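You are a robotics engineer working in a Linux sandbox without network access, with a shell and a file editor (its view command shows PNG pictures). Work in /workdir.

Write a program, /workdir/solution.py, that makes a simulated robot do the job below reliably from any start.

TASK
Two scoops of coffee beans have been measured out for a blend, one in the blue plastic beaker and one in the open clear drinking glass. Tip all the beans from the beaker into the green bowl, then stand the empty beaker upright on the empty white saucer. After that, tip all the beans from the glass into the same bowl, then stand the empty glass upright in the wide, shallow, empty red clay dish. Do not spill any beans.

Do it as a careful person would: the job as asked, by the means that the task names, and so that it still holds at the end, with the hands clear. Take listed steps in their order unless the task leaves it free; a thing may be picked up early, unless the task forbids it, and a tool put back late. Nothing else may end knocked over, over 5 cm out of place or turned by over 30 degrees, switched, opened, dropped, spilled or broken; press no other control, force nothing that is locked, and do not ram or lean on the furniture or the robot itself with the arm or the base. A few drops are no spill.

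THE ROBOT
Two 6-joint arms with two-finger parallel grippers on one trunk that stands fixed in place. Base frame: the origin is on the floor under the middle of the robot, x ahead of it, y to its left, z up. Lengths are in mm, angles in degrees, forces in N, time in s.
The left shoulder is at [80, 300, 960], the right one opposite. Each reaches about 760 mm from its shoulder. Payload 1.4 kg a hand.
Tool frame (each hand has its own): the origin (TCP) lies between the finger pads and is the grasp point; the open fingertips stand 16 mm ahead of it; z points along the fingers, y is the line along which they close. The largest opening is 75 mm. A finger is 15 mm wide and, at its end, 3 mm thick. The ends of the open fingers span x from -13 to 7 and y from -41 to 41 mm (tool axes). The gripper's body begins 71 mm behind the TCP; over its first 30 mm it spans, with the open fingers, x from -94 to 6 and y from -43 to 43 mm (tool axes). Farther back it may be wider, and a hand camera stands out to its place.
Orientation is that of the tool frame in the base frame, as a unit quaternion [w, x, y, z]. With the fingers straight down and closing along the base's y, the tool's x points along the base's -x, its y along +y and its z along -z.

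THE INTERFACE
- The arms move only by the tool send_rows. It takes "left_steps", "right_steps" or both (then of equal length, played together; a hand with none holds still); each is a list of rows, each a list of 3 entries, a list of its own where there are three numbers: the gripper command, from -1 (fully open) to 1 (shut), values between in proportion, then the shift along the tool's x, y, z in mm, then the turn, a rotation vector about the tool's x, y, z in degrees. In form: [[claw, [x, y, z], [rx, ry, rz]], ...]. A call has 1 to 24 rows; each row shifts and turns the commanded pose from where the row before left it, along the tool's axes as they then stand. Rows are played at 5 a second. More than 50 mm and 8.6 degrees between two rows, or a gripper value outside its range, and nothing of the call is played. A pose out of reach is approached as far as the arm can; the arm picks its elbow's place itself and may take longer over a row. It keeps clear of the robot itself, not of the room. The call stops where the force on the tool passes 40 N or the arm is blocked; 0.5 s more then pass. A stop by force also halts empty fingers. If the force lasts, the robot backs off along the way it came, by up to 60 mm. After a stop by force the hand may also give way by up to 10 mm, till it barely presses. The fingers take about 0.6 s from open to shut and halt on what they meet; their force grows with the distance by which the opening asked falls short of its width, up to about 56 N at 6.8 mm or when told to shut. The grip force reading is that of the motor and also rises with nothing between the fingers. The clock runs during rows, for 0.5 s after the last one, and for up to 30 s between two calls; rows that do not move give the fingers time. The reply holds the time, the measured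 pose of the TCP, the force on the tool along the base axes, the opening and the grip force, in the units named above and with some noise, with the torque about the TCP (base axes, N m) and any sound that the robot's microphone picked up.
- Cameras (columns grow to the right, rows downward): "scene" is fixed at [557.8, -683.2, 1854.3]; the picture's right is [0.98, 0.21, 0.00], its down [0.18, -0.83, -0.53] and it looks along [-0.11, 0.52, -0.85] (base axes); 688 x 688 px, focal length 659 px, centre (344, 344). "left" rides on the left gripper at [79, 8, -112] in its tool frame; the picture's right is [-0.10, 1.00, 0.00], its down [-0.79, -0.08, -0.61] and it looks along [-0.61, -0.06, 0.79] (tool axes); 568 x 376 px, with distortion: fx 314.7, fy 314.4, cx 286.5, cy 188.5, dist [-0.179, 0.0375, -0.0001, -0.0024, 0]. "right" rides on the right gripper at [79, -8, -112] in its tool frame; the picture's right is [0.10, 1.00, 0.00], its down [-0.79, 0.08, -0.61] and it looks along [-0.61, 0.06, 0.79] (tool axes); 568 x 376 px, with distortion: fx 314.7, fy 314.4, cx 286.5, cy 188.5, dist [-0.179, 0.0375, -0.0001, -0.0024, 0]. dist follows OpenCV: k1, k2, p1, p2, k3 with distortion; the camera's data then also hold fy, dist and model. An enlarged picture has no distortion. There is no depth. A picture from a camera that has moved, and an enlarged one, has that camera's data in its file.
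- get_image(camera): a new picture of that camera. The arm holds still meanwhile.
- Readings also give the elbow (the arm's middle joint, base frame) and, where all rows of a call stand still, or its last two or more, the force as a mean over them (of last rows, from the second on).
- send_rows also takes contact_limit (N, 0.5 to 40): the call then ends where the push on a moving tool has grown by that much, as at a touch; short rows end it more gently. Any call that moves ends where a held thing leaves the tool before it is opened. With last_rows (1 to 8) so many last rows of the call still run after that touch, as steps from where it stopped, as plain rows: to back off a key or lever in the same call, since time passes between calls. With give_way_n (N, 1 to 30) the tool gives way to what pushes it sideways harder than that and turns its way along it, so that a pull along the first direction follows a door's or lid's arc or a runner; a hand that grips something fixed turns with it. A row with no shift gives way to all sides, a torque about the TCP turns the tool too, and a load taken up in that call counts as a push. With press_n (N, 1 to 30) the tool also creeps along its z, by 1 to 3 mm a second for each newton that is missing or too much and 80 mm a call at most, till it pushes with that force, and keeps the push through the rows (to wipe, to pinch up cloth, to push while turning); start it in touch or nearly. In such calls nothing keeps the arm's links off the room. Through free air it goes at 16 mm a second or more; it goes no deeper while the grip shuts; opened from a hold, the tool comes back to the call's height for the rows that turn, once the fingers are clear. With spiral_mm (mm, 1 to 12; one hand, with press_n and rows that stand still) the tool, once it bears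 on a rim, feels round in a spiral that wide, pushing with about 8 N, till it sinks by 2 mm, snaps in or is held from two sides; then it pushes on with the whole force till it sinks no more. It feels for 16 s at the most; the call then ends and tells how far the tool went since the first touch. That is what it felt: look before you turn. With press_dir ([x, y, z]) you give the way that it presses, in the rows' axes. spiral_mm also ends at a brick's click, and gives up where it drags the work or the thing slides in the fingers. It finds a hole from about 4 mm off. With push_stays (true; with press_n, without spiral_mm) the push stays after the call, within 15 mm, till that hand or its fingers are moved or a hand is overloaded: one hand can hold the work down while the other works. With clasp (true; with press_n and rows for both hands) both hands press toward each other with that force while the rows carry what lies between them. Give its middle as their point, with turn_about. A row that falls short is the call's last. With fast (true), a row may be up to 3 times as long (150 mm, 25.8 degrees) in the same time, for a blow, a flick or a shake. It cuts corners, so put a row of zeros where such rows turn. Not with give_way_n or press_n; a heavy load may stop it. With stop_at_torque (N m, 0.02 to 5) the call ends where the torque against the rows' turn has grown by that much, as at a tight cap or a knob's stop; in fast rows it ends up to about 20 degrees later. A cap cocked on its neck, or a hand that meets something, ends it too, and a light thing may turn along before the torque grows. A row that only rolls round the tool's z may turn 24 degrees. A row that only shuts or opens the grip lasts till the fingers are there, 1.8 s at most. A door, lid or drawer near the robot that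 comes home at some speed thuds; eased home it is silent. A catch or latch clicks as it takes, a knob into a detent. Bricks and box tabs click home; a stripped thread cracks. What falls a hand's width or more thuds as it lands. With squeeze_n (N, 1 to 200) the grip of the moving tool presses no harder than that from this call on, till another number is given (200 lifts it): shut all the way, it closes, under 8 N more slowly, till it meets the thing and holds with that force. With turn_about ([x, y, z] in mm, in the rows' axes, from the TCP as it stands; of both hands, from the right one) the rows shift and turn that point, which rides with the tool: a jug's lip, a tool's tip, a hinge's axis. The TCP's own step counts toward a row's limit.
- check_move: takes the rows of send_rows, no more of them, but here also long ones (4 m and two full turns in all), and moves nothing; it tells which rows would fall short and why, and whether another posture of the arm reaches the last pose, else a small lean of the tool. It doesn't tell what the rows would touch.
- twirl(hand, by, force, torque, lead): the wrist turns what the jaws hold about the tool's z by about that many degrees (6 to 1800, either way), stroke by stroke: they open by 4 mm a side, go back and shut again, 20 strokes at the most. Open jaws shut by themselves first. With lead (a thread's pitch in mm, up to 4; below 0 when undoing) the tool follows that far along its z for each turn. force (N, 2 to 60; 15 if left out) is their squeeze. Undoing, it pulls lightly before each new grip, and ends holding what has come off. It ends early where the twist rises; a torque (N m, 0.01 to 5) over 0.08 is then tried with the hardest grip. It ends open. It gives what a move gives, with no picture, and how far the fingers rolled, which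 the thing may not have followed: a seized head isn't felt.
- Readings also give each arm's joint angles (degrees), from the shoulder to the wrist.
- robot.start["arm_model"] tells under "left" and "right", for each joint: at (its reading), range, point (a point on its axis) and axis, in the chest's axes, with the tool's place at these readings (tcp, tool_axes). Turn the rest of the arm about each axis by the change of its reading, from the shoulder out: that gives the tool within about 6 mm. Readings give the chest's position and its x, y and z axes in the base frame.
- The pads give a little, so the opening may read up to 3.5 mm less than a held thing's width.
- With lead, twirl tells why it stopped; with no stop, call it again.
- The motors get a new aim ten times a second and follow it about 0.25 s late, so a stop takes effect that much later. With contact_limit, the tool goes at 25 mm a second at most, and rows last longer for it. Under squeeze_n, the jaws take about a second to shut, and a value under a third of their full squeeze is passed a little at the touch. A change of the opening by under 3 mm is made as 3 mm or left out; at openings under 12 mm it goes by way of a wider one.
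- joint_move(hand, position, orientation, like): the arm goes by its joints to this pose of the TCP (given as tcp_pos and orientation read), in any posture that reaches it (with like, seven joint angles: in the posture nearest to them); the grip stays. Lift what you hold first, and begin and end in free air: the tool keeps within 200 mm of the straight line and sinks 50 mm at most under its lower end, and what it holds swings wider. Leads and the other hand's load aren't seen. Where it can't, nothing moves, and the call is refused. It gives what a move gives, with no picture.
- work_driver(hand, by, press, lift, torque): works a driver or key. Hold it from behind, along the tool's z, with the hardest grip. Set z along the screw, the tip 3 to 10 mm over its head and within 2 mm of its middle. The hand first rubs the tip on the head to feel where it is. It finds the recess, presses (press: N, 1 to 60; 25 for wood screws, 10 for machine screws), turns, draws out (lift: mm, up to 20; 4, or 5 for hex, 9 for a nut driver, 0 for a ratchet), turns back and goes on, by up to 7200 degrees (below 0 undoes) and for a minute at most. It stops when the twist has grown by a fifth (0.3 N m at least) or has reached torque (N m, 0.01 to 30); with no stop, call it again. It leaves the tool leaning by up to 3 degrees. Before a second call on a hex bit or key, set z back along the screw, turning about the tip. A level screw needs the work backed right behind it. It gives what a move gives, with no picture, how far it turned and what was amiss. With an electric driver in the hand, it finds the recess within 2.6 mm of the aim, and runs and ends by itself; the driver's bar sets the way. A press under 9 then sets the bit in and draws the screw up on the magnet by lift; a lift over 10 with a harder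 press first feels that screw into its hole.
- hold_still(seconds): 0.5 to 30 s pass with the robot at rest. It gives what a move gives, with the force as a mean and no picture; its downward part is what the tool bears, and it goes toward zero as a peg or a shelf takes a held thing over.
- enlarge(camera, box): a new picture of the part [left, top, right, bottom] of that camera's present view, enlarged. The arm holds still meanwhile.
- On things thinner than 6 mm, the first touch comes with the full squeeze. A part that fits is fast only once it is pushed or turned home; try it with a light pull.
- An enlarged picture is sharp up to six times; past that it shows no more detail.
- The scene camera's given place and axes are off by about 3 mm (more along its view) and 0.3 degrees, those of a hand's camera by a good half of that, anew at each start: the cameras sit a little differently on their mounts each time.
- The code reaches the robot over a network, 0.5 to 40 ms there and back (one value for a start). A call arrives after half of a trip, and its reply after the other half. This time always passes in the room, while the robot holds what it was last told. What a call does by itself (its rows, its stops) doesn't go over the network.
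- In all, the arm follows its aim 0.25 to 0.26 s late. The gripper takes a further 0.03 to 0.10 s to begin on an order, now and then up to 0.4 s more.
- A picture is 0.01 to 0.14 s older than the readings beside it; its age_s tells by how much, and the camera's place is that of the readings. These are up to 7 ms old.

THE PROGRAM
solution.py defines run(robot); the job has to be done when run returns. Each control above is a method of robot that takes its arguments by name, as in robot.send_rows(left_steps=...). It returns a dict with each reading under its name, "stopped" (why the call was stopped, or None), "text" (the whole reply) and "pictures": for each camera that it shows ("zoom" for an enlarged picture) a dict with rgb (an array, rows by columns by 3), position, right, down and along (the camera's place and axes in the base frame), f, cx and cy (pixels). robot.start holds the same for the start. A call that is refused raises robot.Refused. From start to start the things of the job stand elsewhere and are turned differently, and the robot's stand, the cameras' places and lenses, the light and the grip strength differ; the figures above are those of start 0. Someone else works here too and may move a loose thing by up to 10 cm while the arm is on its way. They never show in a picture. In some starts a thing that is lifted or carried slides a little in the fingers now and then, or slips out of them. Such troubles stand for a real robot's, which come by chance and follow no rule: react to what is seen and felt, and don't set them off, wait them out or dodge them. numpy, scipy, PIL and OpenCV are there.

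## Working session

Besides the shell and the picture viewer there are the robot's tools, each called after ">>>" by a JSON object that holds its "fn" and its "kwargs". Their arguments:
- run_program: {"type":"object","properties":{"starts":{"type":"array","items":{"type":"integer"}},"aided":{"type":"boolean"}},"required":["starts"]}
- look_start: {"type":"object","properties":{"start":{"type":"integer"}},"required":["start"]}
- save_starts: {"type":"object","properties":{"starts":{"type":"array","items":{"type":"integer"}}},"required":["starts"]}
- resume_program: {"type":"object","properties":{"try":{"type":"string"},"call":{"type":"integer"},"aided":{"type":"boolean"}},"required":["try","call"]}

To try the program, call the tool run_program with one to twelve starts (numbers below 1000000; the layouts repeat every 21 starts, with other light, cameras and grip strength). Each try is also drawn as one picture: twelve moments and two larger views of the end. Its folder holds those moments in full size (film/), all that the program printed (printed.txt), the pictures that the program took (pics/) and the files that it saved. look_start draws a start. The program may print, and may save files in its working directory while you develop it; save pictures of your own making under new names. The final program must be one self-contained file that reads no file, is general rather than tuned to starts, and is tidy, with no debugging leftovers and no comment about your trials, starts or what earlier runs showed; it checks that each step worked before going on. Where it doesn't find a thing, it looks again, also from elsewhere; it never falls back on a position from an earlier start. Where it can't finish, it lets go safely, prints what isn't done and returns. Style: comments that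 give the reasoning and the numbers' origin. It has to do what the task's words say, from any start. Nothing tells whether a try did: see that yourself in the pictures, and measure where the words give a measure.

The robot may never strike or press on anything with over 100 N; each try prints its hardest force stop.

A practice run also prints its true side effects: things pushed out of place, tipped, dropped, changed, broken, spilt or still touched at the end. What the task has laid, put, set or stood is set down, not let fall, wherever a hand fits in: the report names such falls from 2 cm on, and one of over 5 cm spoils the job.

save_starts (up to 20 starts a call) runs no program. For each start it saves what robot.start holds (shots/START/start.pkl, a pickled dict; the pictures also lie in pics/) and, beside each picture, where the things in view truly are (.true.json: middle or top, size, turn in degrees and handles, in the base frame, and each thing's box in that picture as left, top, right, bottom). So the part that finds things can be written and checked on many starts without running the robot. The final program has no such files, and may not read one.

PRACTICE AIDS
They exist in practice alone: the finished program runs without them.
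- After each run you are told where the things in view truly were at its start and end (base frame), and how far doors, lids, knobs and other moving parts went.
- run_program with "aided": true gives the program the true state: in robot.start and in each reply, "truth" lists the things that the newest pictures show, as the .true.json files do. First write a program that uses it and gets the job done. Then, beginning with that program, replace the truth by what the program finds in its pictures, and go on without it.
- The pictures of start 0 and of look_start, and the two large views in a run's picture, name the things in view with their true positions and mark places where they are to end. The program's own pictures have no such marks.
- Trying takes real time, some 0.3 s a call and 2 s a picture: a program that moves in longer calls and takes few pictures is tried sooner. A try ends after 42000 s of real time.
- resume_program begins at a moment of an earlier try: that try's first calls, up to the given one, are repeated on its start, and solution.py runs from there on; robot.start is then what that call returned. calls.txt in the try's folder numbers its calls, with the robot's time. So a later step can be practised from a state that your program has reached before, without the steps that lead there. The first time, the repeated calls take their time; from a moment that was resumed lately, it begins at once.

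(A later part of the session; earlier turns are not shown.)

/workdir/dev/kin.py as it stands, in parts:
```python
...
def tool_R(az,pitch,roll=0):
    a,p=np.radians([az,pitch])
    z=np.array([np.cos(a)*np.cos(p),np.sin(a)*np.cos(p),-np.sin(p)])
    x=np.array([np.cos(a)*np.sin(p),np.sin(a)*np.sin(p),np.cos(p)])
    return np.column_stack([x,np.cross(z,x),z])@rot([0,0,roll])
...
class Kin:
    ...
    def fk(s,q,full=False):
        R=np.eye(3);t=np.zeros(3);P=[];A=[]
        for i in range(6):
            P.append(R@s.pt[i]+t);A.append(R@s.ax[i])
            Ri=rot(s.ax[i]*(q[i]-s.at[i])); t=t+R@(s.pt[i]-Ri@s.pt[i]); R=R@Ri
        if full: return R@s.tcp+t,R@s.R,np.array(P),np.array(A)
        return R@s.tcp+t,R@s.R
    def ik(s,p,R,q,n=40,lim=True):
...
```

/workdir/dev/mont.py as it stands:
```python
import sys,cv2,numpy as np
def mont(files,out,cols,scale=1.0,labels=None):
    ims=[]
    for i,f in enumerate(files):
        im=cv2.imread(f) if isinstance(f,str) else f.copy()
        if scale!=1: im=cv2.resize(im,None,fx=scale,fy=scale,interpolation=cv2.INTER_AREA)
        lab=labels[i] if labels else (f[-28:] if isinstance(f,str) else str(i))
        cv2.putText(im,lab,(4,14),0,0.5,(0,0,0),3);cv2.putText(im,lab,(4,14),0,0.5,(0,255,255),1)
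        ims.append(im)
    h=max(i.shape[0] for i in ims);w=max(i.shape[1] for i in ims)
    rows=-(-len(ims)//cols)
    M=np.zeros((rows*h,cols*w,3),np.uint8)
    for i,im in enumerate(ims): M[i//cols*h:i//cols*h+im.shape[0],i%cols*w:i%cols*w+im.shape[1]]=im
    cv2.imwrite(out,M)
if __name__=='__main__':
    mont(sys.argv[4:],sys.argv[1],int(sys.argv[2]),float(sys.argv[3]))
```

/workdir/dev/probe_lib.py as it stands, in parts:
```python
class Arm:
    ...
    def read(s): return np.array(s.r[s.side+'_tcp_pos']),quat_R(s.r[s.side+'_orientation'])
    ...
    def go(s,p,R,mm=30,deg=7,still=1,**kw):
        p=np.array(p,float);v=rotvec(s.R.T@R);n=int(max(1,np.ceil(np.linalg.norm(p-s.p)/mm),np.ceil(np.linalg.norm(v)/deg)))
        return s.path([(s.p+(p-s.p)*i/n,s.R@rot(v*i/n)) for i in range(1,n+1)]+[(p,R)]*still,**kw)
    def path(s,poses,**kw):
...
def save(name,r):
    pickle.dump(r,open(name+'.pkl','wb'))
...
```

View /workdir/dev/m1.png

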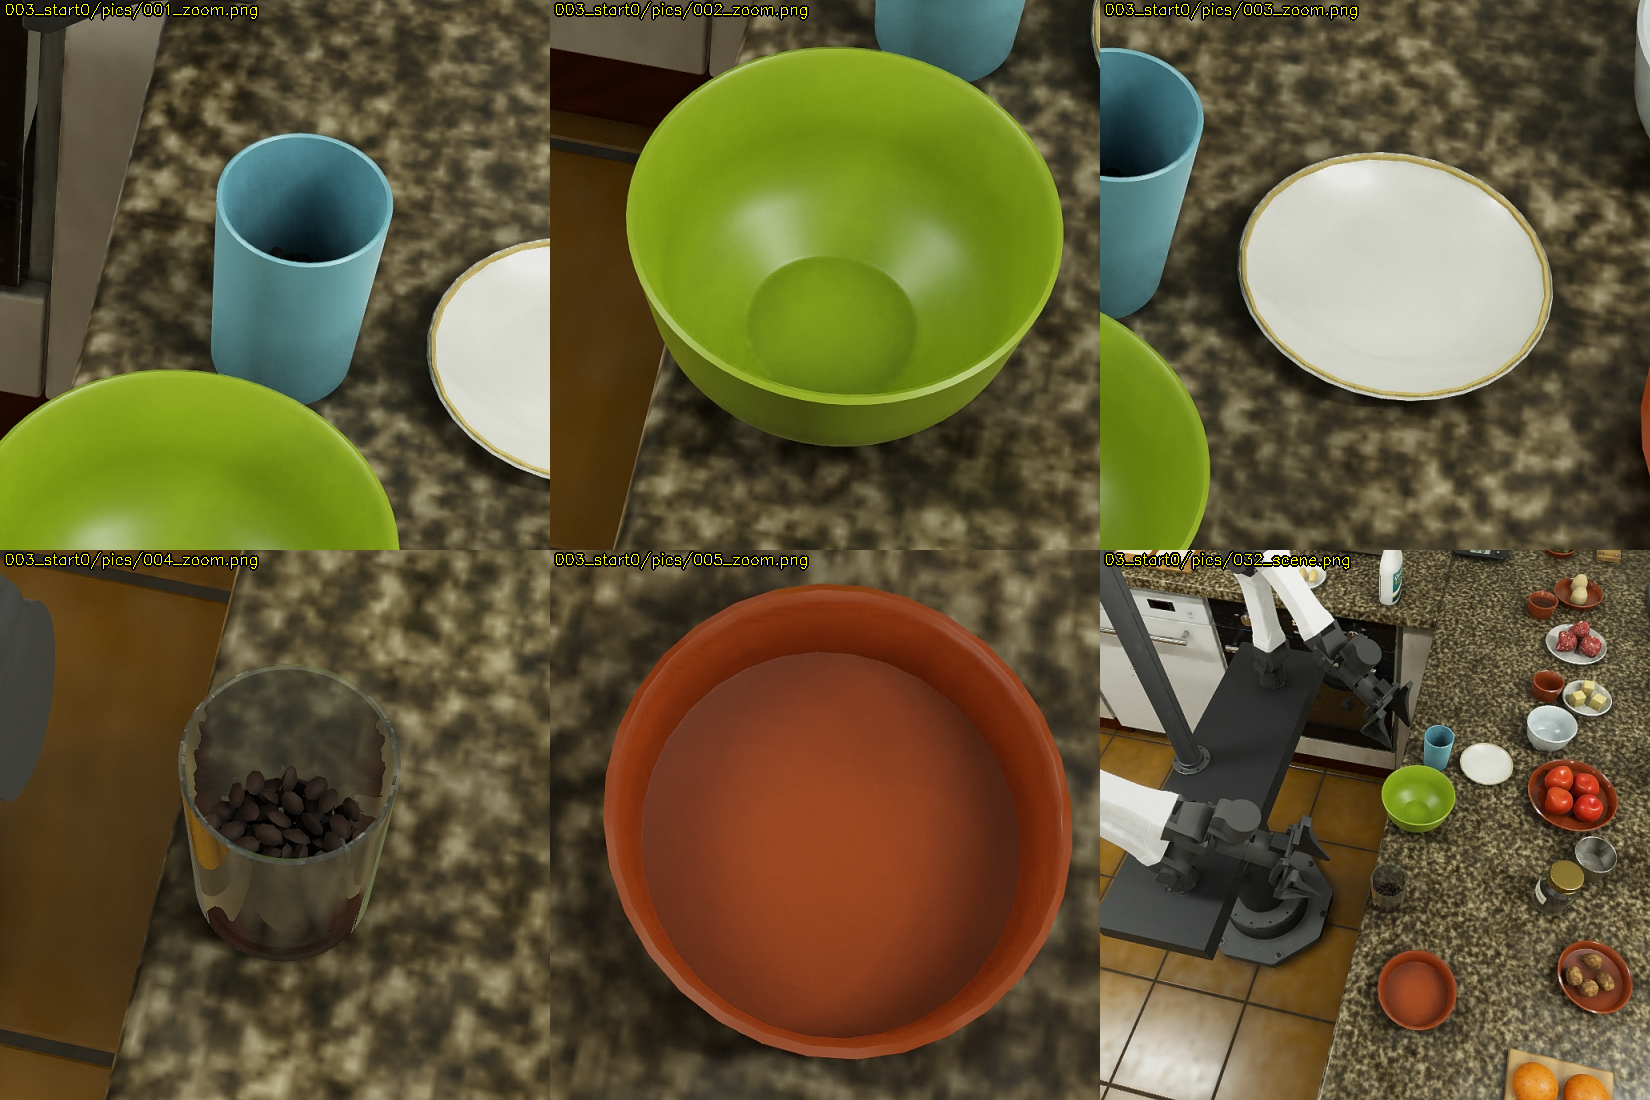

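View /workdir/dev/m2.png

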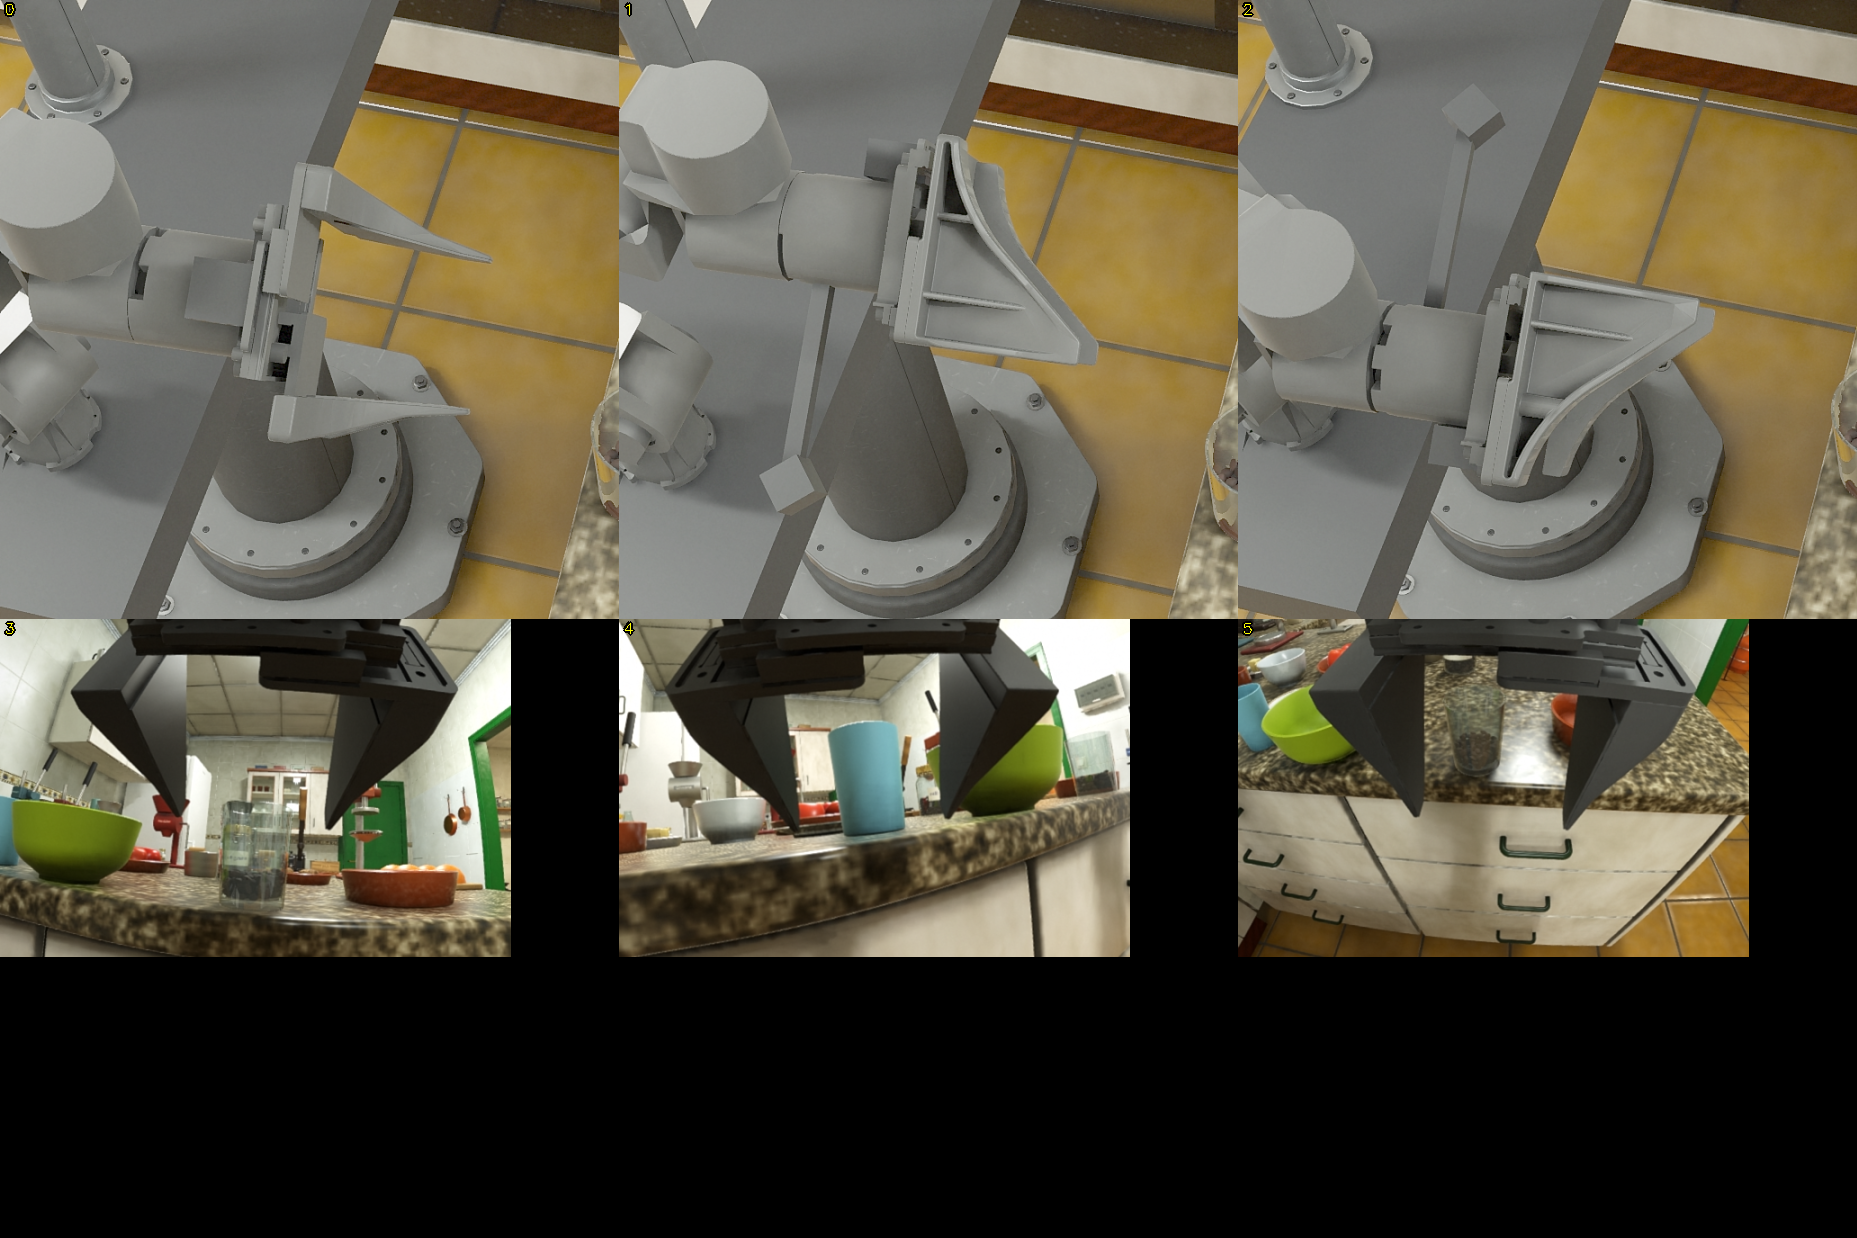

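```bash
cd /workdir; cat > dev/vis0.py <<'E'
import sys; sys.path.insert(0,'dev')
from kin import *
from mont import mont
def proj(c,P):
    d=np.asarray(P,float)-c['position'];z=d@c['along'];x=d@c['right']/z;y=d@c['down']/z
    if 'dist' in c:
        k1,k2,p1,p2,k3=c['dist'];r2=x*x+y*y;g=1+k1*r2+k2*r2**2+k3*r2**3
        x,y=x*g+2*p1*x*y+p2*(r2+2*x*x),y*g+p1*(r2+2*y*y)+2*p2*x*y
    return np.stack([c['cx']+c['f']*x,c['cy']+c.get('fy',c['f'])*y],-1),z
def circ(c,r,z,n=90):
    a=np.linspace(0,2*np.pi,n);return np.c_[c[0]+r*np.cos(a),c[1]+r*np.sin(a),np.full(n,z)]
E
cat > dev/t2.py <<'E'
from vis0 import *
O=[((527,89),[(31,990),(26,900)]),((509,-60),[(73,976),(33,900)]),((641,102),[(57,916)]),((491,-270),[(33,990),(28,900)]),((577,-435),[(68,937),(60,900)])]
ims=[]
for n in ['r0','r1','l0','l1']:
    r=pickle.load(open(f'runs/003_start0/{n}.pkl','rb'));c=list(r['pictures'].values())[0]
    im=cv2.resize(c['rgb'][...,::-1],None,fx=1.5,fy=1.5)
    for ce,cs in O:
        for rr,z in cs:
            uv,d=proj(c,circ(ce,rr,z))
            for (u,v),dd in zip(uv*1.5,d):
                if dd>50 and abs(u)<3000 and abs(v)<3000: cv2.circle(im,(int(u),int(v)),1,(255,0,255),-1)
    ims.append(im[::-1,::-1].copy())
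    print(r.keys(), [t for t in r['truth'] if t['name']=='juice glass'])
mont(ims,'dev/m1.png',2)
ims=[]
for n,q in (('g0',[-17.1,-28.5,122.4,6.3,68.3,23.8]),('g1',[ -1.6,-33.6,129.3,3.6,83.8,-62.7]),('g2',[-23.2,-29.6,136.2,-6.1,62.5,112.8])):
    r=pickle.load(open(f'runs/003_start0/{n}.pkl','rb'));c=list(r['pictures'].values())[0]
    k=Kin(pickle.load(open('shots/0/start.pkl','rb')),'right');p,R=k.fk(q)
    im=(255*(c['rgb'][...,::-1]/255.)**0.55).astype(np.uint8).copy()
    for a in range(-120,101,20):
        for z in range(-200,21,20):
            P=p+R@([-44,a,z] if n=='g0' else [a,0,z]);(u,v),_=proj(c,P);cv2.circle(im,(int(u),int(v)),4 if a==z==0 else 2,(0,0,255) if a==0 or z==0 else (255,0,0),-1)
    for P in ([79,-8,-112],[7,39,16],[7,-39,16],[-13,39,16],[-13,-39,16]):
        (u,v),_=proj(c,p+R@P);cv2.circle(im,(int(u),int(v)),3,(0,255,0),-1)
    ims.append(im[:,:600])
mont(ims,'dev/m2.png',3)
E
python3 dev/t2.py
```

```text
dict_keys(['stopped', 'text', 'taken', 'truth', 'pictures']) [{'name': 'juice glass', 'centre': [491.0, -270.0, 945.0], 'size': [68.0, 66.0, 90.0], 'yaw': 63.0, 'tilt': 0, 'foot_top_z': [900.0, 990.0]}]
dict_keys(['stopped', 'text', 'taken', 'truth', 'pictures']) [{'name': 'juice glass', 'centre': [491.0, -270.0, 945.0], 'size': [68.0, 66.0, 90.0], 'yaw': 63.0, 'tilt': 0, 'foot_top_z': [900.0, 990.0]}]
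dict_keys(['stopped', 'text', 'taken', 'truth', 'pictures']) [{'name': 'juice glass', 'centre': [491.0, -270.0, 945.0], 'size': [68.0, 66.0, 90.0], 'yaw': 63.0, 'tilt': 0, 'foot_top_z': [900.0, 990.0]}]
dict_keys(['stopped', 'text', 'taken', 'truth', 'pictures']) [{'name': 'juice glass', 'centre': [491.0, -270.0, 945.0], 'size': [68.0, 66.0, 90.0], 'yaw': 63.0, 'tilt': 0, 'foot_top_z': [900.0, 990.0]}]
```

View /workdir/dev/m1.png

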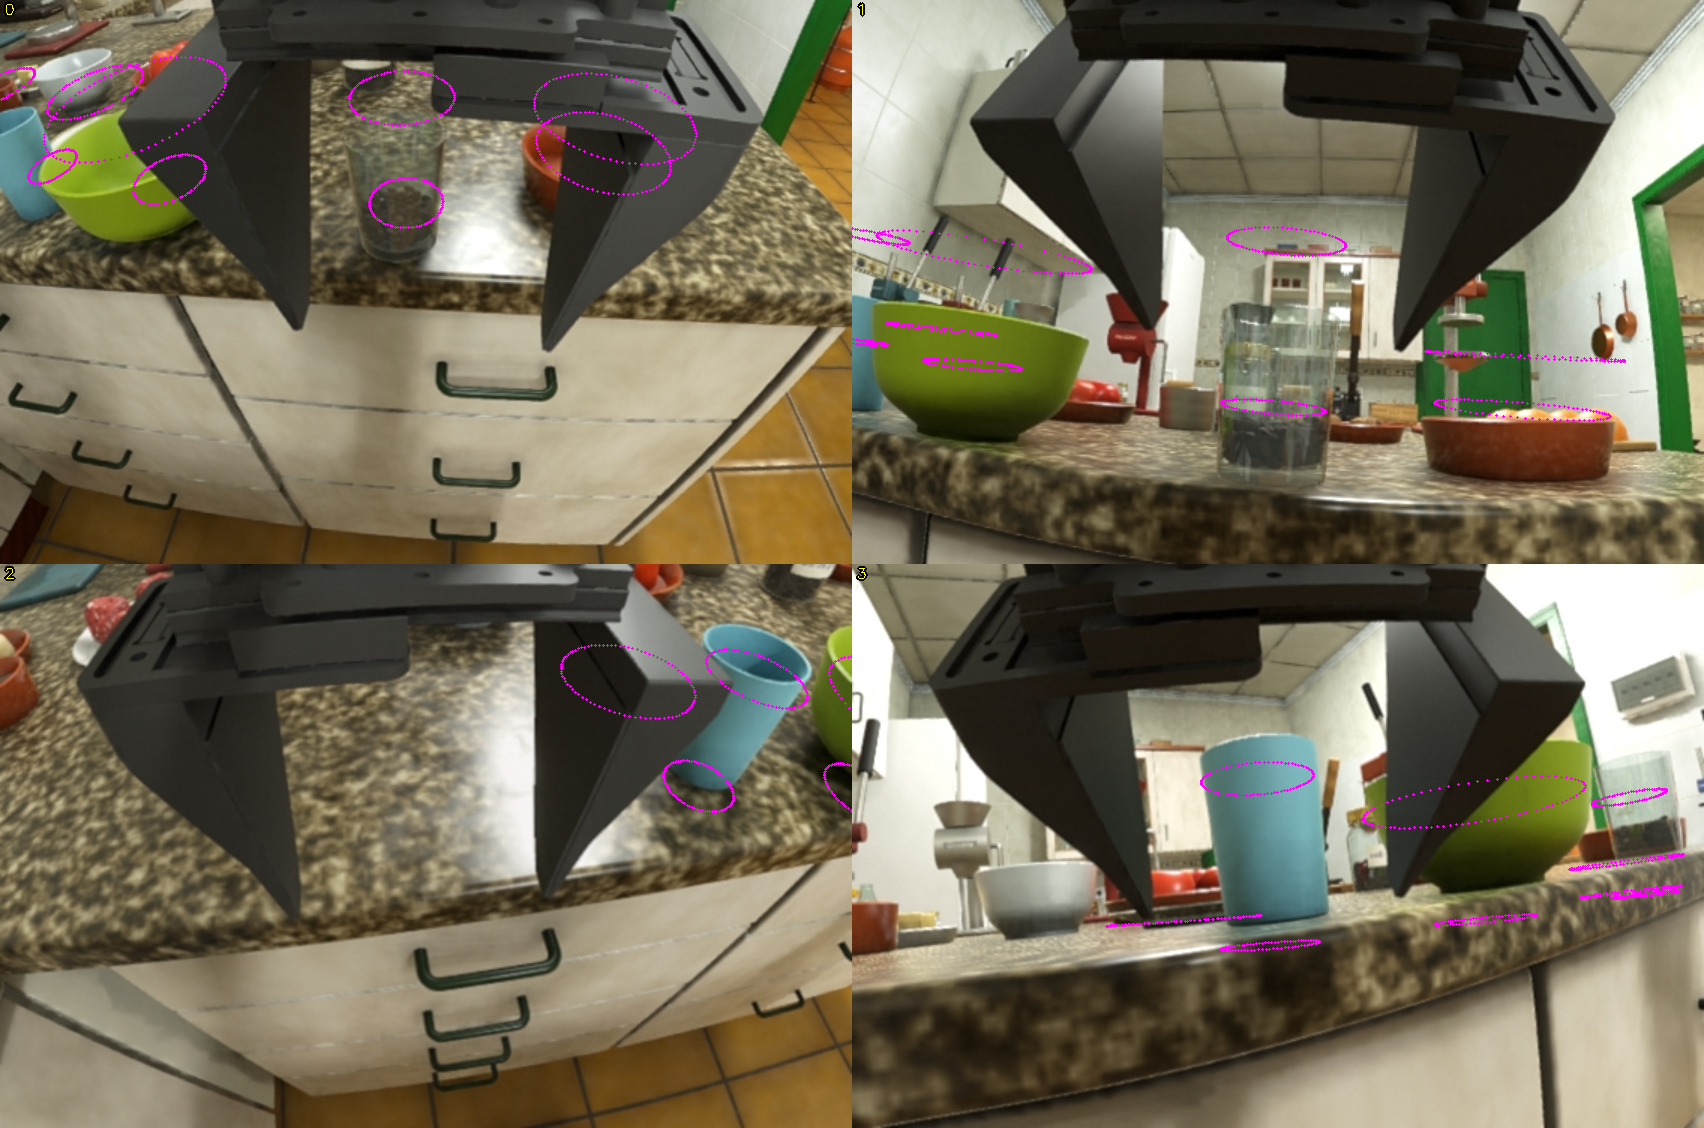

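View /workdir/dev/m2.png

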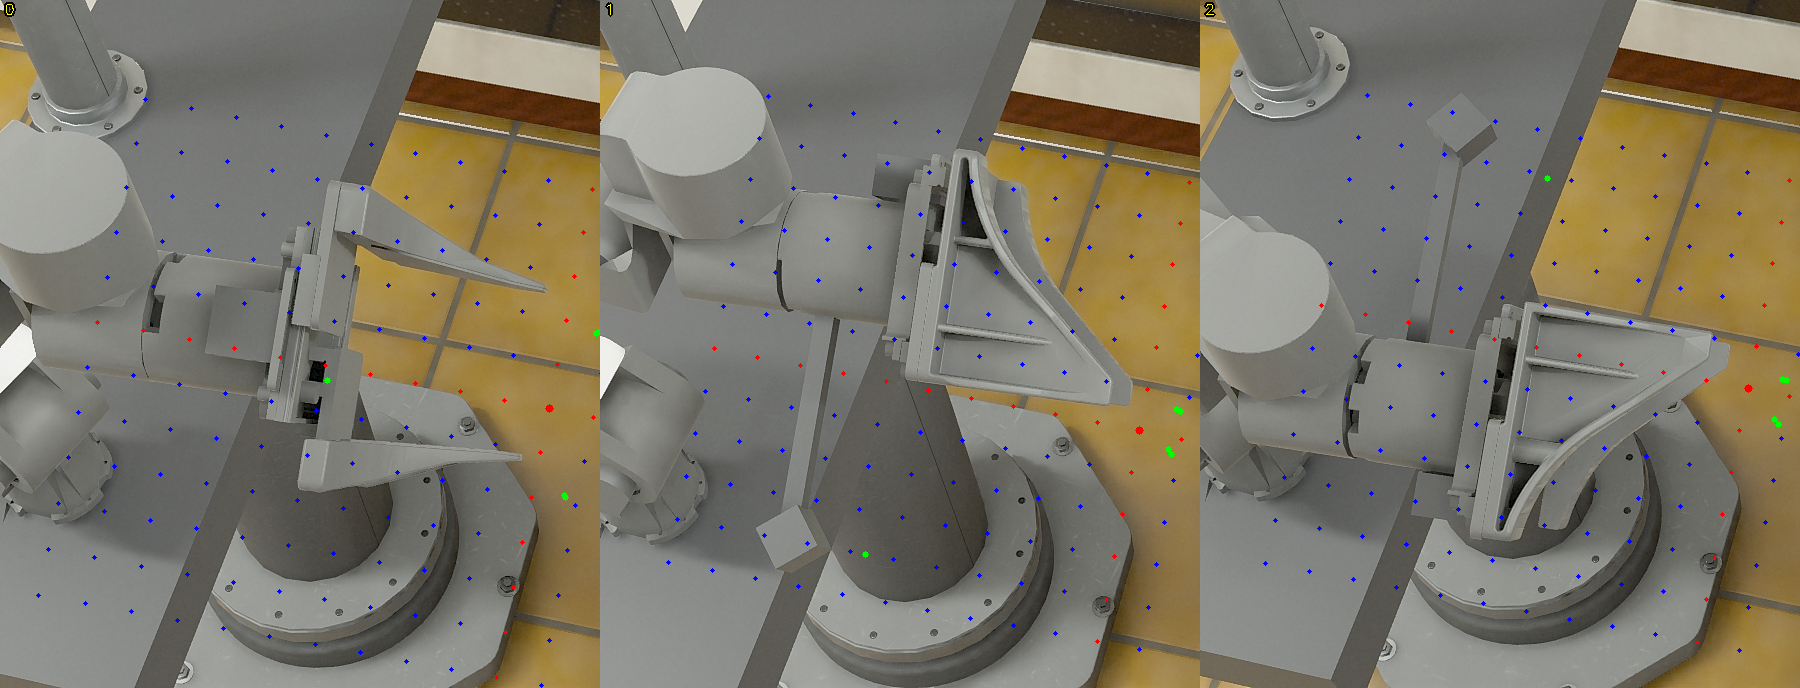

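```bash
cd /workdir; cat > dev/p2.py <<'E'
def run(robot):
    cam=robot.start['pictures']['scene']
    D={'start':robot.start,'zooms':[],'hand':[],'obj':{}}
    def zoom(P,half):
        d=np.array(P)-cam['position'];u=cam['cx']+cam['f']*(d@cam['right'])/(d@cam['along']);v=cam['cy']+cam['f']*(d@cam['down'])/(d@cam['along'])
        half=int(min(344,half*cam['f']/(d@cam['along'])));u=int(np.clip(u,half,688-half));v=int(np.clip(v,half,688-half))
        return robot.enlarge(camera='scene',box=[u-half,v-half,u+half,v+half])['pictures']['zoom']
    arms=[(Arm(robot,'left'),1),(Arm(robot,'right'),-1)]
    for A,y in arms:
        A.log=lambda:None
        A.go(A.p+[-40,0,100],A.R,still=0);A.go([300,300*y,1100],tool_R(0,60,180))
    D['scene']=robot.get_image(camera='scene')['pictures']['scene']
    for yy in (-350,-50,250): D['zooms'].append(zoom([640,yy,900],280))
    for t in robot.start['truth']:
        if t['name'] in ('tooth mug','green bowl','saucer','juice glass','clay dish'): D['obj'][t['name']]=(t,zoom(t['centre'],110))
    rng=np.random.default_rng(1)
    for A,y in arms:
        poses=[([440,300,1100],0,70,0),([480,200,1100],-30,62,0),([480,330,1100],25,62,0),([560,150,1110],-15,50,0),([560,150,1130],-15,50,50),([560,150,1130],-15,50,-50),([600,100,1160],-15,30,90),([600,100,1160],-15,10,112),([600,100,1160],-15,10,-112),([600,100,1160],-15,30,-90),([600,100,1160],30,40,0),([600,100,1160],-60,40,0),([420,200,1100],-15,45,0),([660,250,1110],-5,45,0),([400,250,1250],-10,50,0),([440,300,1100],0,70,0)]
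        for p,az,pi,ro in poses:
            p=np.array(p,float)*[1,y,1];R=tool_R(az*y,pi,180+ro*y)
            q,e=A.k.ik(p,R,[0,10,90,30,90,0])
            if e>0.5: q,e=A.k.ik(p,R,A.q())
            if e>0.5: print('skip',p,az,pi,ro,q);continue
            q0=A.q();n=int(np.abs(q-q0).max()/4)+1
            A.p,A.R=A.k.fk(q0)
            A.path([A.k.fk(q0+(q-q0)*min(i,n)/n) for i in range(1,n+2)])
            c=robot.get_image(camera=A.side)['pictures'][A.side]
            D['hand'].append((A.side,A.q(),A.read(),c))
        A.go([300,300*y,1100],tool_R(0,60,180))
    save('data',D)
E
cat dev/kin.py dev/probe_lib.py dev/p2.py > solution.py
```

```text
(no output)
```

>>> {"fn": "run_program", "kwargs": {"starts": [0,9,24], "aided": true}}

```text
start 0: the program ran to its end; ended at 85 s after 49 calls; force stops 0; side effects: none; picture: runs/004_start0/film.png
truly, at the start (base frame, mm): tooth mug middle [527.0, 89.0, 945.0], turned -78.0 degrees; green bowl middle [509.0, -60.0, 938.0], turned -175.0 degrees; saucer middle [641.0, 102.0, 908.0], turned -88.0 degrees; juice glass middle [491.0, -270.0, 945.0], turned 63.0 degrees; clay dish middle [577.0, -435.0, 918.0], turned -98.0 degrees; cutlery top drawer middle [602.0, 250.0, 760.0], slid to 0.0 (shut 0.0, open 270.0); linen top drawer middle [601.0, -360.0, 738.0], slid to 0.0 (shut 0.0, open 270.0); cutlery second drawer middle [602.0, 250.0, 597.0], slid to 0.0 (shut 0.0, open 270.0); small clay dish middle [760.0, 370.0, 920.0], turned 90.0 degrees; oven temperature dial middle [203.0, 607.0, 795.0], turned to 0.0 degrees (shut 0.0, open 260.0); sauce bowl middle [770.0, 210.0, 930.0], turned 90.0 degrees; spray bottle middle [300.0, 670.0, 1035.0], turned 90.0 degrees; piece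 of cured cheese middle [836.0, 346.0, 919.0], turned -150.0 degrees
truly, at the end (base frame, mm): tooth mug middle [527.0, 89.0, 945.0], turned -78.0 degrees; green bowl middle [509.0, -60.0, 938.0], turned -175.0 degrees; saucer middle [641.0, 102.0, 908.0], turned -88.0 degrees; juice glass middle [491.0, -270.0, 945.0], turned 63.0 degrees; clay dish middle [577.0, -435.0, 918.0], turned -98.0 degrees; spray bottle middle [300.0, 670.0, 1035.0], turned 90.0 degrees; oven temperature dial middle [203.0, 607.0, 795.0], turned to 0.0 degrees (shut 0.0, open 260.0)
truly, parts that move: cutlery top drawer slides from 0 (shut) to 270 (open) mm: 0 at the start, 0 to 0 on the way, 0 at the end; linen top drawer slides from 0 (shut) to 270 (open) mm: 0 at the start, 0 to 0 on the way, 0 at the end; cutlery second drawer slides from 0 (shut) to 270 (open) mm: 0 at the start, 0 to 0 on the way, 0 at the end; oven temperature dial turns from 0 (shut) to 260 (open) degrees: 0 at the start, 0 to 0 on the way, 0 at the end
skip [ 440.  300. 1100.] 0 70 0 [ 0.  24.6 45.2 88.  90.   0. ]
skip [ 560.  150. 1110.] -15 50 0 [17.  42.4 22.  75.4 91.3  1.5]
skip [ 560.  150. 1130.] -15 50 50 [ 21.4  50.4   2.5  86.9  94.1 -45.1]
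skip [ 560.  150. 1130.] -15 50 -50 [12.6 50.5  2.  87.2 88.5 48.2]
skip [ 600.  100. 1160.] 30 40 0 [ 28.6  43.8  23.   77.9 130.1  45.8]
skip [ 600.  100. 1160.] -60 40 0 [ 13.1  42.   25.1  71.4  56.  -33. ]
skip [ 660.  250. 1110.] -5 45 0 [ 4.7 53.2 10.5 69.7 89.8 -0.2]
skip [ 400.  250. 1250.] -10 50 0 [ 7.9 22.7 10.  88.  88.7 -1.6]
skip [ 440.  300. 1100.] 0 70 0 [ 0.  24.6 45.2 88.  90.   0. ]
skip [ 440. -300. 1100.] 0 70 0 [-0.  24.6 45.3 88.  90.  -0. ]
skip [ 560. -150. 1110.] -15 50 0 [17.  42.4 22.  75.4 91.3  1.5]
skip [ 560. -150. 1130.] -15 50 50 [ 21.4  49.7   4.1  86.2  94.1 -45.1]
skip [ 560. -150. 1130.] -15 50 -50 [12.6 49.8  3.4 86.6 88.4 48.2]
skip [ 600. -100. 1160.] 30 40 0 [ 28.6  43.7  23.2  77.9 130.1  45.8]
skip [ 600. -100. 1160.] -60 40 0 [ 13.1  41.8  25.5  71.2  55.9 -33. ]
skip [ 660. -250. 1110.] -5 45 0 [ 4.7 53.1 10.7 69.5 89.8 -0.2]
skip [ 400. -250. 1250.] -10 50 0 [ 7.9 22.7 10.  88.  88.6 -1.6]
skip [ 440. -300. 1100.] 0 70 0 [-0.  24.6 45.3 88.  90.  -0. ]

start 9: the program ran to its end; ended at 86 s after 49 calls; force stops 0; side effects: none; picture: runs/004_start9/film.png
truly, at the start (base frame, mm): tooth mug middle [605.0, 112.0, 945.0], turned -2.0 degrees; green bowl middle [600.0, -20.0, 938.0], turned 90.0 degrees; saucer middle [532.0, 257.0, 908.0], turned 123.0 degrees; juice glass middle [505.0, -165.0, 945.0], turned -36.0 degrees; clay dish middle [595.0, -338.0, 918.0], turned -44.0 degrees; cutlery top drawer middle [602.0, 300.0, 760.0], slid to 0.0 (shut 0.0, open 270.0); linen top drawer middle [601.0, -310.0, 738.0], slid to 0.0 (shut 0.0, open 270.0); cutlery second drawer middle [602.0, 300.0, 597.0], slid to 0.0 (shut 0.0, open 270.0); sauce bowl middle [770.0, 260.0, 930.0], turned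 90.0 degrees; linen middle drawer middle [597.0, -310.0, 512.0], slid to -0.0 (shut 0.0, open 270.0); jar of coffee beans middle [800.0, -150.0, 954.0], turned -90.0 degrees; orange half middle [790.0, -490.0, 930.0], turned 90.0 degrees; tomato middle [800.0, 130.0, 928.0], turned 88.0 degrees; lid of the coffee beans jar middle [800.0, -150.0, 1004.0], turned -90.0 degrees
truly, at the end (base frame, mm): tooth mug middle [605.0, 112.0, 945.0], turned -2.0 degrees; green bowl middle [600.0, -20.0, 938.0], turned 90.0 degrees; saucer middle [532.0, 257.0, 908.0], turned 123.0 degrees; juice glass middle [505.0, -165.0, 945.0], turned -36.0 degrees; clay dish middle [595.0, -338.0, 918.0], turned -44.0 degrees
truly, parts that move: cutlery top drawer slides from 0 (shut) to 270 (open) mm: 0 at the start, 0 to 0 on the way, 0 at the end; linen top drawer slides from 0 (shut) to 270 (open) mm: 0 at the start, 0 to 0 on the way, 0 at the end; cutlery second drawer slides from 0 (shut) to 270 (open) mm: 0 at the start, 0 to 0 on the way, 0 at the end; linen middle drawer slides from 0 (shut) to 270 (open) mm: -0 at the start, -0 to -0 on the way, -0 at the end
skip [ 440.  300. 1100.] 0 70 0 [-0.  24.7 45.  88.  90.  -0. ]
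skip [ 560.  150. 1110.] -15 50 0 [17.  42.4 22.  75.4 91.3  1.5]
skip [ 560.  150. 1130.] -15 50 50 [ 21.4  50.7   2.   87.2  94.1 -45.1]
skip [ 560.  150. 1130.] -15 50 -50 [12.6 50.5  2.  87.3 88.5 48.2]
skip [ 600.  100. 1160.] 30 40 0 [ 28.6  43.5  23.6  77.8 130.1  45.8]
skip [ 600.  100. 1160.] -60 40 0 [ 13.   41.5  26.   70.9  56.  -33. ]
skip [ 660.  250. 1110.] -5 45 0 [ 4.7 53.3 10.2 70.  89.8 -0.2]
skip [ 400.  250. 1250.] -10 50 0 [ 7.9 22.9  9.6 88.  88.6 -1.6]
skip [ 440.  300. 1100.] 0 70 0 [-0.  24.7 45.  88.  90.  -0. ]
skip [ 440. -300. 1100.] 0 70 0 [ 0.  24.7 44.9 88.  90.   0. ]
skip [ 560. -150. 1110.] -15 50 0 [17.  42.4 22.  75.4 91.3  1.5]
skip [ 560. -150. 1130.] -15 50 50 [ 21.5  50.1   3.3  86.6  94.2 -45.1]
skip [ 560. -150. 1130.] -15 50 -50 [12.6 50.2  2.5 87.  88.5 48.2]
skip [ 600. -100. 1160.] 30 40 0 [ 28.6  43.5  23.6  77.8 130.1  45.8]
skip [ 600. -100. 1160.] -60 40 0 [ 13.1  41.7  25.7  71.1  56.  -33. ]
skip [ 660. -250. 1110.] -5 45 0 [ 4.7 53.2 10.5 69.7 89.8 -0.2]
skip [ 400. -250. 1250.] -10 50 0 [ 8.  22.7 10.  88.  88.7 -1.6]
skip [ 440. -300. 1100.] 0 70 0 [ 0.  24.7 44.9 88.  90.   0. ]

start 24: the program ran to its end; ended at 85 s after 49 calls; force stops 0; side effects: none; picture: runs/004_start24/film.png
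truly, at the start (base frame, mm): tooth mug middle [519.0, 137.0, 945.0], turned -107.0 degrees; green bowl middle [596.0, -81.0, 938.0], turned 172.0 degrees; saucer middle [640.0, 150.0, 908.0], turned 90.0 degrees; juice glass middle [512.0, -249.0, 945.0], turned -176.0 degrees; clay dish middle [554.0, -447.0, 918.0], turned 154.0 degrees; cutlery top drawer middle [602.0, 250.0, 760.0], slid to 0.0 (shut 0.0, open 270.0); linen top drawer middle [601.0, -360.0, 738.0], slid to 0.0 (shut 0.0, open 270.0); cutlery second drawer middle [602.0, 250.0, 597.0], slid to 0.0 (shut 0.0, open 270.0); small clay dish middle [760.0, 370.0, 920.0], turned 90.0 degrees; oven temperature dial middle [203.0, 607.0, 795.0], turned to 0.0 degrees (shut 0.0, open 260.0); sauce bowl middle [770.0, 210.0, 930.0], turned 90.0 degrees; spray bottle middle [300.0, 670.0, 1035.0], turned 90.0 degrees; spray bottle trigger middle [300.0, 633.0, 1125.0], turned to -0.0 degrees (shut 0.0, open 20.0); piece of cured cheese middle [836.0, 346.0, 919.0], turned -150.0 degrees
truly, at the end (base frame, mm): tooth mug middle [519.0, 137.0, 945.0], turned -107.0 degrees; green bowl middle [596.0, -81.0, 938.0], turned 172.0 degrees; saucer middle [640.0, 150.0, 908.0], turned 90.0 degrees; juice glass middle [512.0, -249.0, 945.0], turned -176.0 degrees; clay dish middle [554.0, -447.0, 918.0], turned 154.0 degrees; spray bottle middle [300.0, 670.0, 1035.0], turned 90.0 degrees; oven temperature dial middle [203.0, 607.0, 795.0], turned to 0.0 degrees (shut 0.0, open 260.0)
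truly, parts that move: cutlery top drawer slides from 0 (shut) to 270 (open) mm: 0 at the start, 0 to 0 on the way, 0 at the end; linen top drawer slides from 0 (shut) to 270 (open) mm: 0 at the start, 0 to 0 on the way, 0 at the end; cutlery second drawer slides from 0 (shut) to 270 (open) mm: 0 at the start, 0 to 0 on the way, 0 at the end; oven temperature dial turns from 0 (shut) to 260 (open) degrees: 0 at the start, 0 to 0 on the way, 0 at the end; spray bottle trigger turns from 0 (shut) to 20 (open) degrees: -0 at the start, -0 to -0 on the way, -0 at the end
skip [ 440.  300. 1100.] 0 70 0 [ 0.  24.7 44.9 88.  90.  -0. ]
skip [ 560.  150. 1110.] -15 50 0 [17.  42.4 22.  75.4 91.3  1.5]
skip [ 560.  150. 1130.] -15 50 50 [ 21.4  50.6   2.2  87.1  94.1 -45.1]
skip [ 560.  150. 1130.] -15 50 -50 [12.6 50.5  2.  87.3 88.5 48.2]
skip [ 600.  100. 1160.] 30 40 0 [ 28.6  43.5  23.7  77.8 130.1  45.8]
skip [ 600.  100. 1160.] -60 40 0 [ 13.1  41.7  25.6  71.1  56.  -33. ]
skip [ 660.  250. 1110.] -5 45 0 [ 4.7 53.2 10.5 69.7 89.8 -0.2]
skip [ 400.  250. 1250.] -10 50 0 [ 7.9 22.8  9.9 88.  88.7 -1.6]
skip [ 440.  300. 1100.] 0 70 0 [ 0.  24.7 44.9 88.  90.  -0. ]
skip [ 440. -300. 1100.] 0 70 0 [-0.  24.7 45.  88.  90.   0. ]
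skip [ 560. -150. 1110.] -15 50 0 [17.  42.4 22.  75.4 91.3  1.5]
skip [ 560. -150. 1130.] -15 50 50 [ 21.4  50.3   2.8  86.8  94.1 -45.1]
skip [ 560. -150. 1130.] -15 50 -50 [12.6 50.   2.9 86.8 88.5 48.2]
skip [ 600. -100. 1160.] 30 40 0 [ 28.6  43.8  23.   77.9 130.1  45.8]
skip [ 600. -100. 1160.] -60 40 0 [ 13.1  41.9  25.3  71.3  56.  -33. ]
skip [ 660. -250. 1110.] -5 45 0 [ 4.7 53.1 10.6 69.6 89.8 -0.2]
skip [ 400. -250. 1250.] -10 50 0 [ 7.9 22.7 10.1 88.  88.7 -1.6]
skip [ 440. -300. 1100.] 0 70 0 [-0.  24.7 45.  88.  90.   0. ]
```

```bash
cd /workdir; cat > dev/t3.py <<'E'
from vis0 import *
X0,X1,Y0,Y1,S=380,1100,-650,600,1.5
xs=np.arange(X0,X1,S);ys=np.arange(Y0,Y1,S)
G=np.stack([*np.meshgrid(xs,ys,indexing='ij'),np.full((len(xs),len(ys)),900.)],-1)
def ortho(c):
    uv,z=proj(c,G);uv=uv.astype(np.float32);uv[z<30]=-9
    return cv2.remap(c['rgb'][...,::-1].copy(),uv[...,0],uv[...,1],cv2.INTER_LINEAR)
if __name__=='__main__':
  ims=[]
  for s in (0,9,24):
    D=pickle.load(open(f'runs/004_start{s}/data.pkl','rb'))
    ims+=[ortho(D['zooms'][1])[::-1,::-1].copy(),ortho(D['hand'][0][3])[::-1,::-1].copy(),ortho(D['hand'][9][3])[::-1,::-1].copy()]
  mont(ims,'dev/m1.png',3,0.75)
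  mont([h[3]['rgb'][::-1,::-1,::-1].copy() for h in D['hand'][:12]],'dev/m2.png',4,0.7)
E
python3 dev/t3.py
```

```text
(no output)
```

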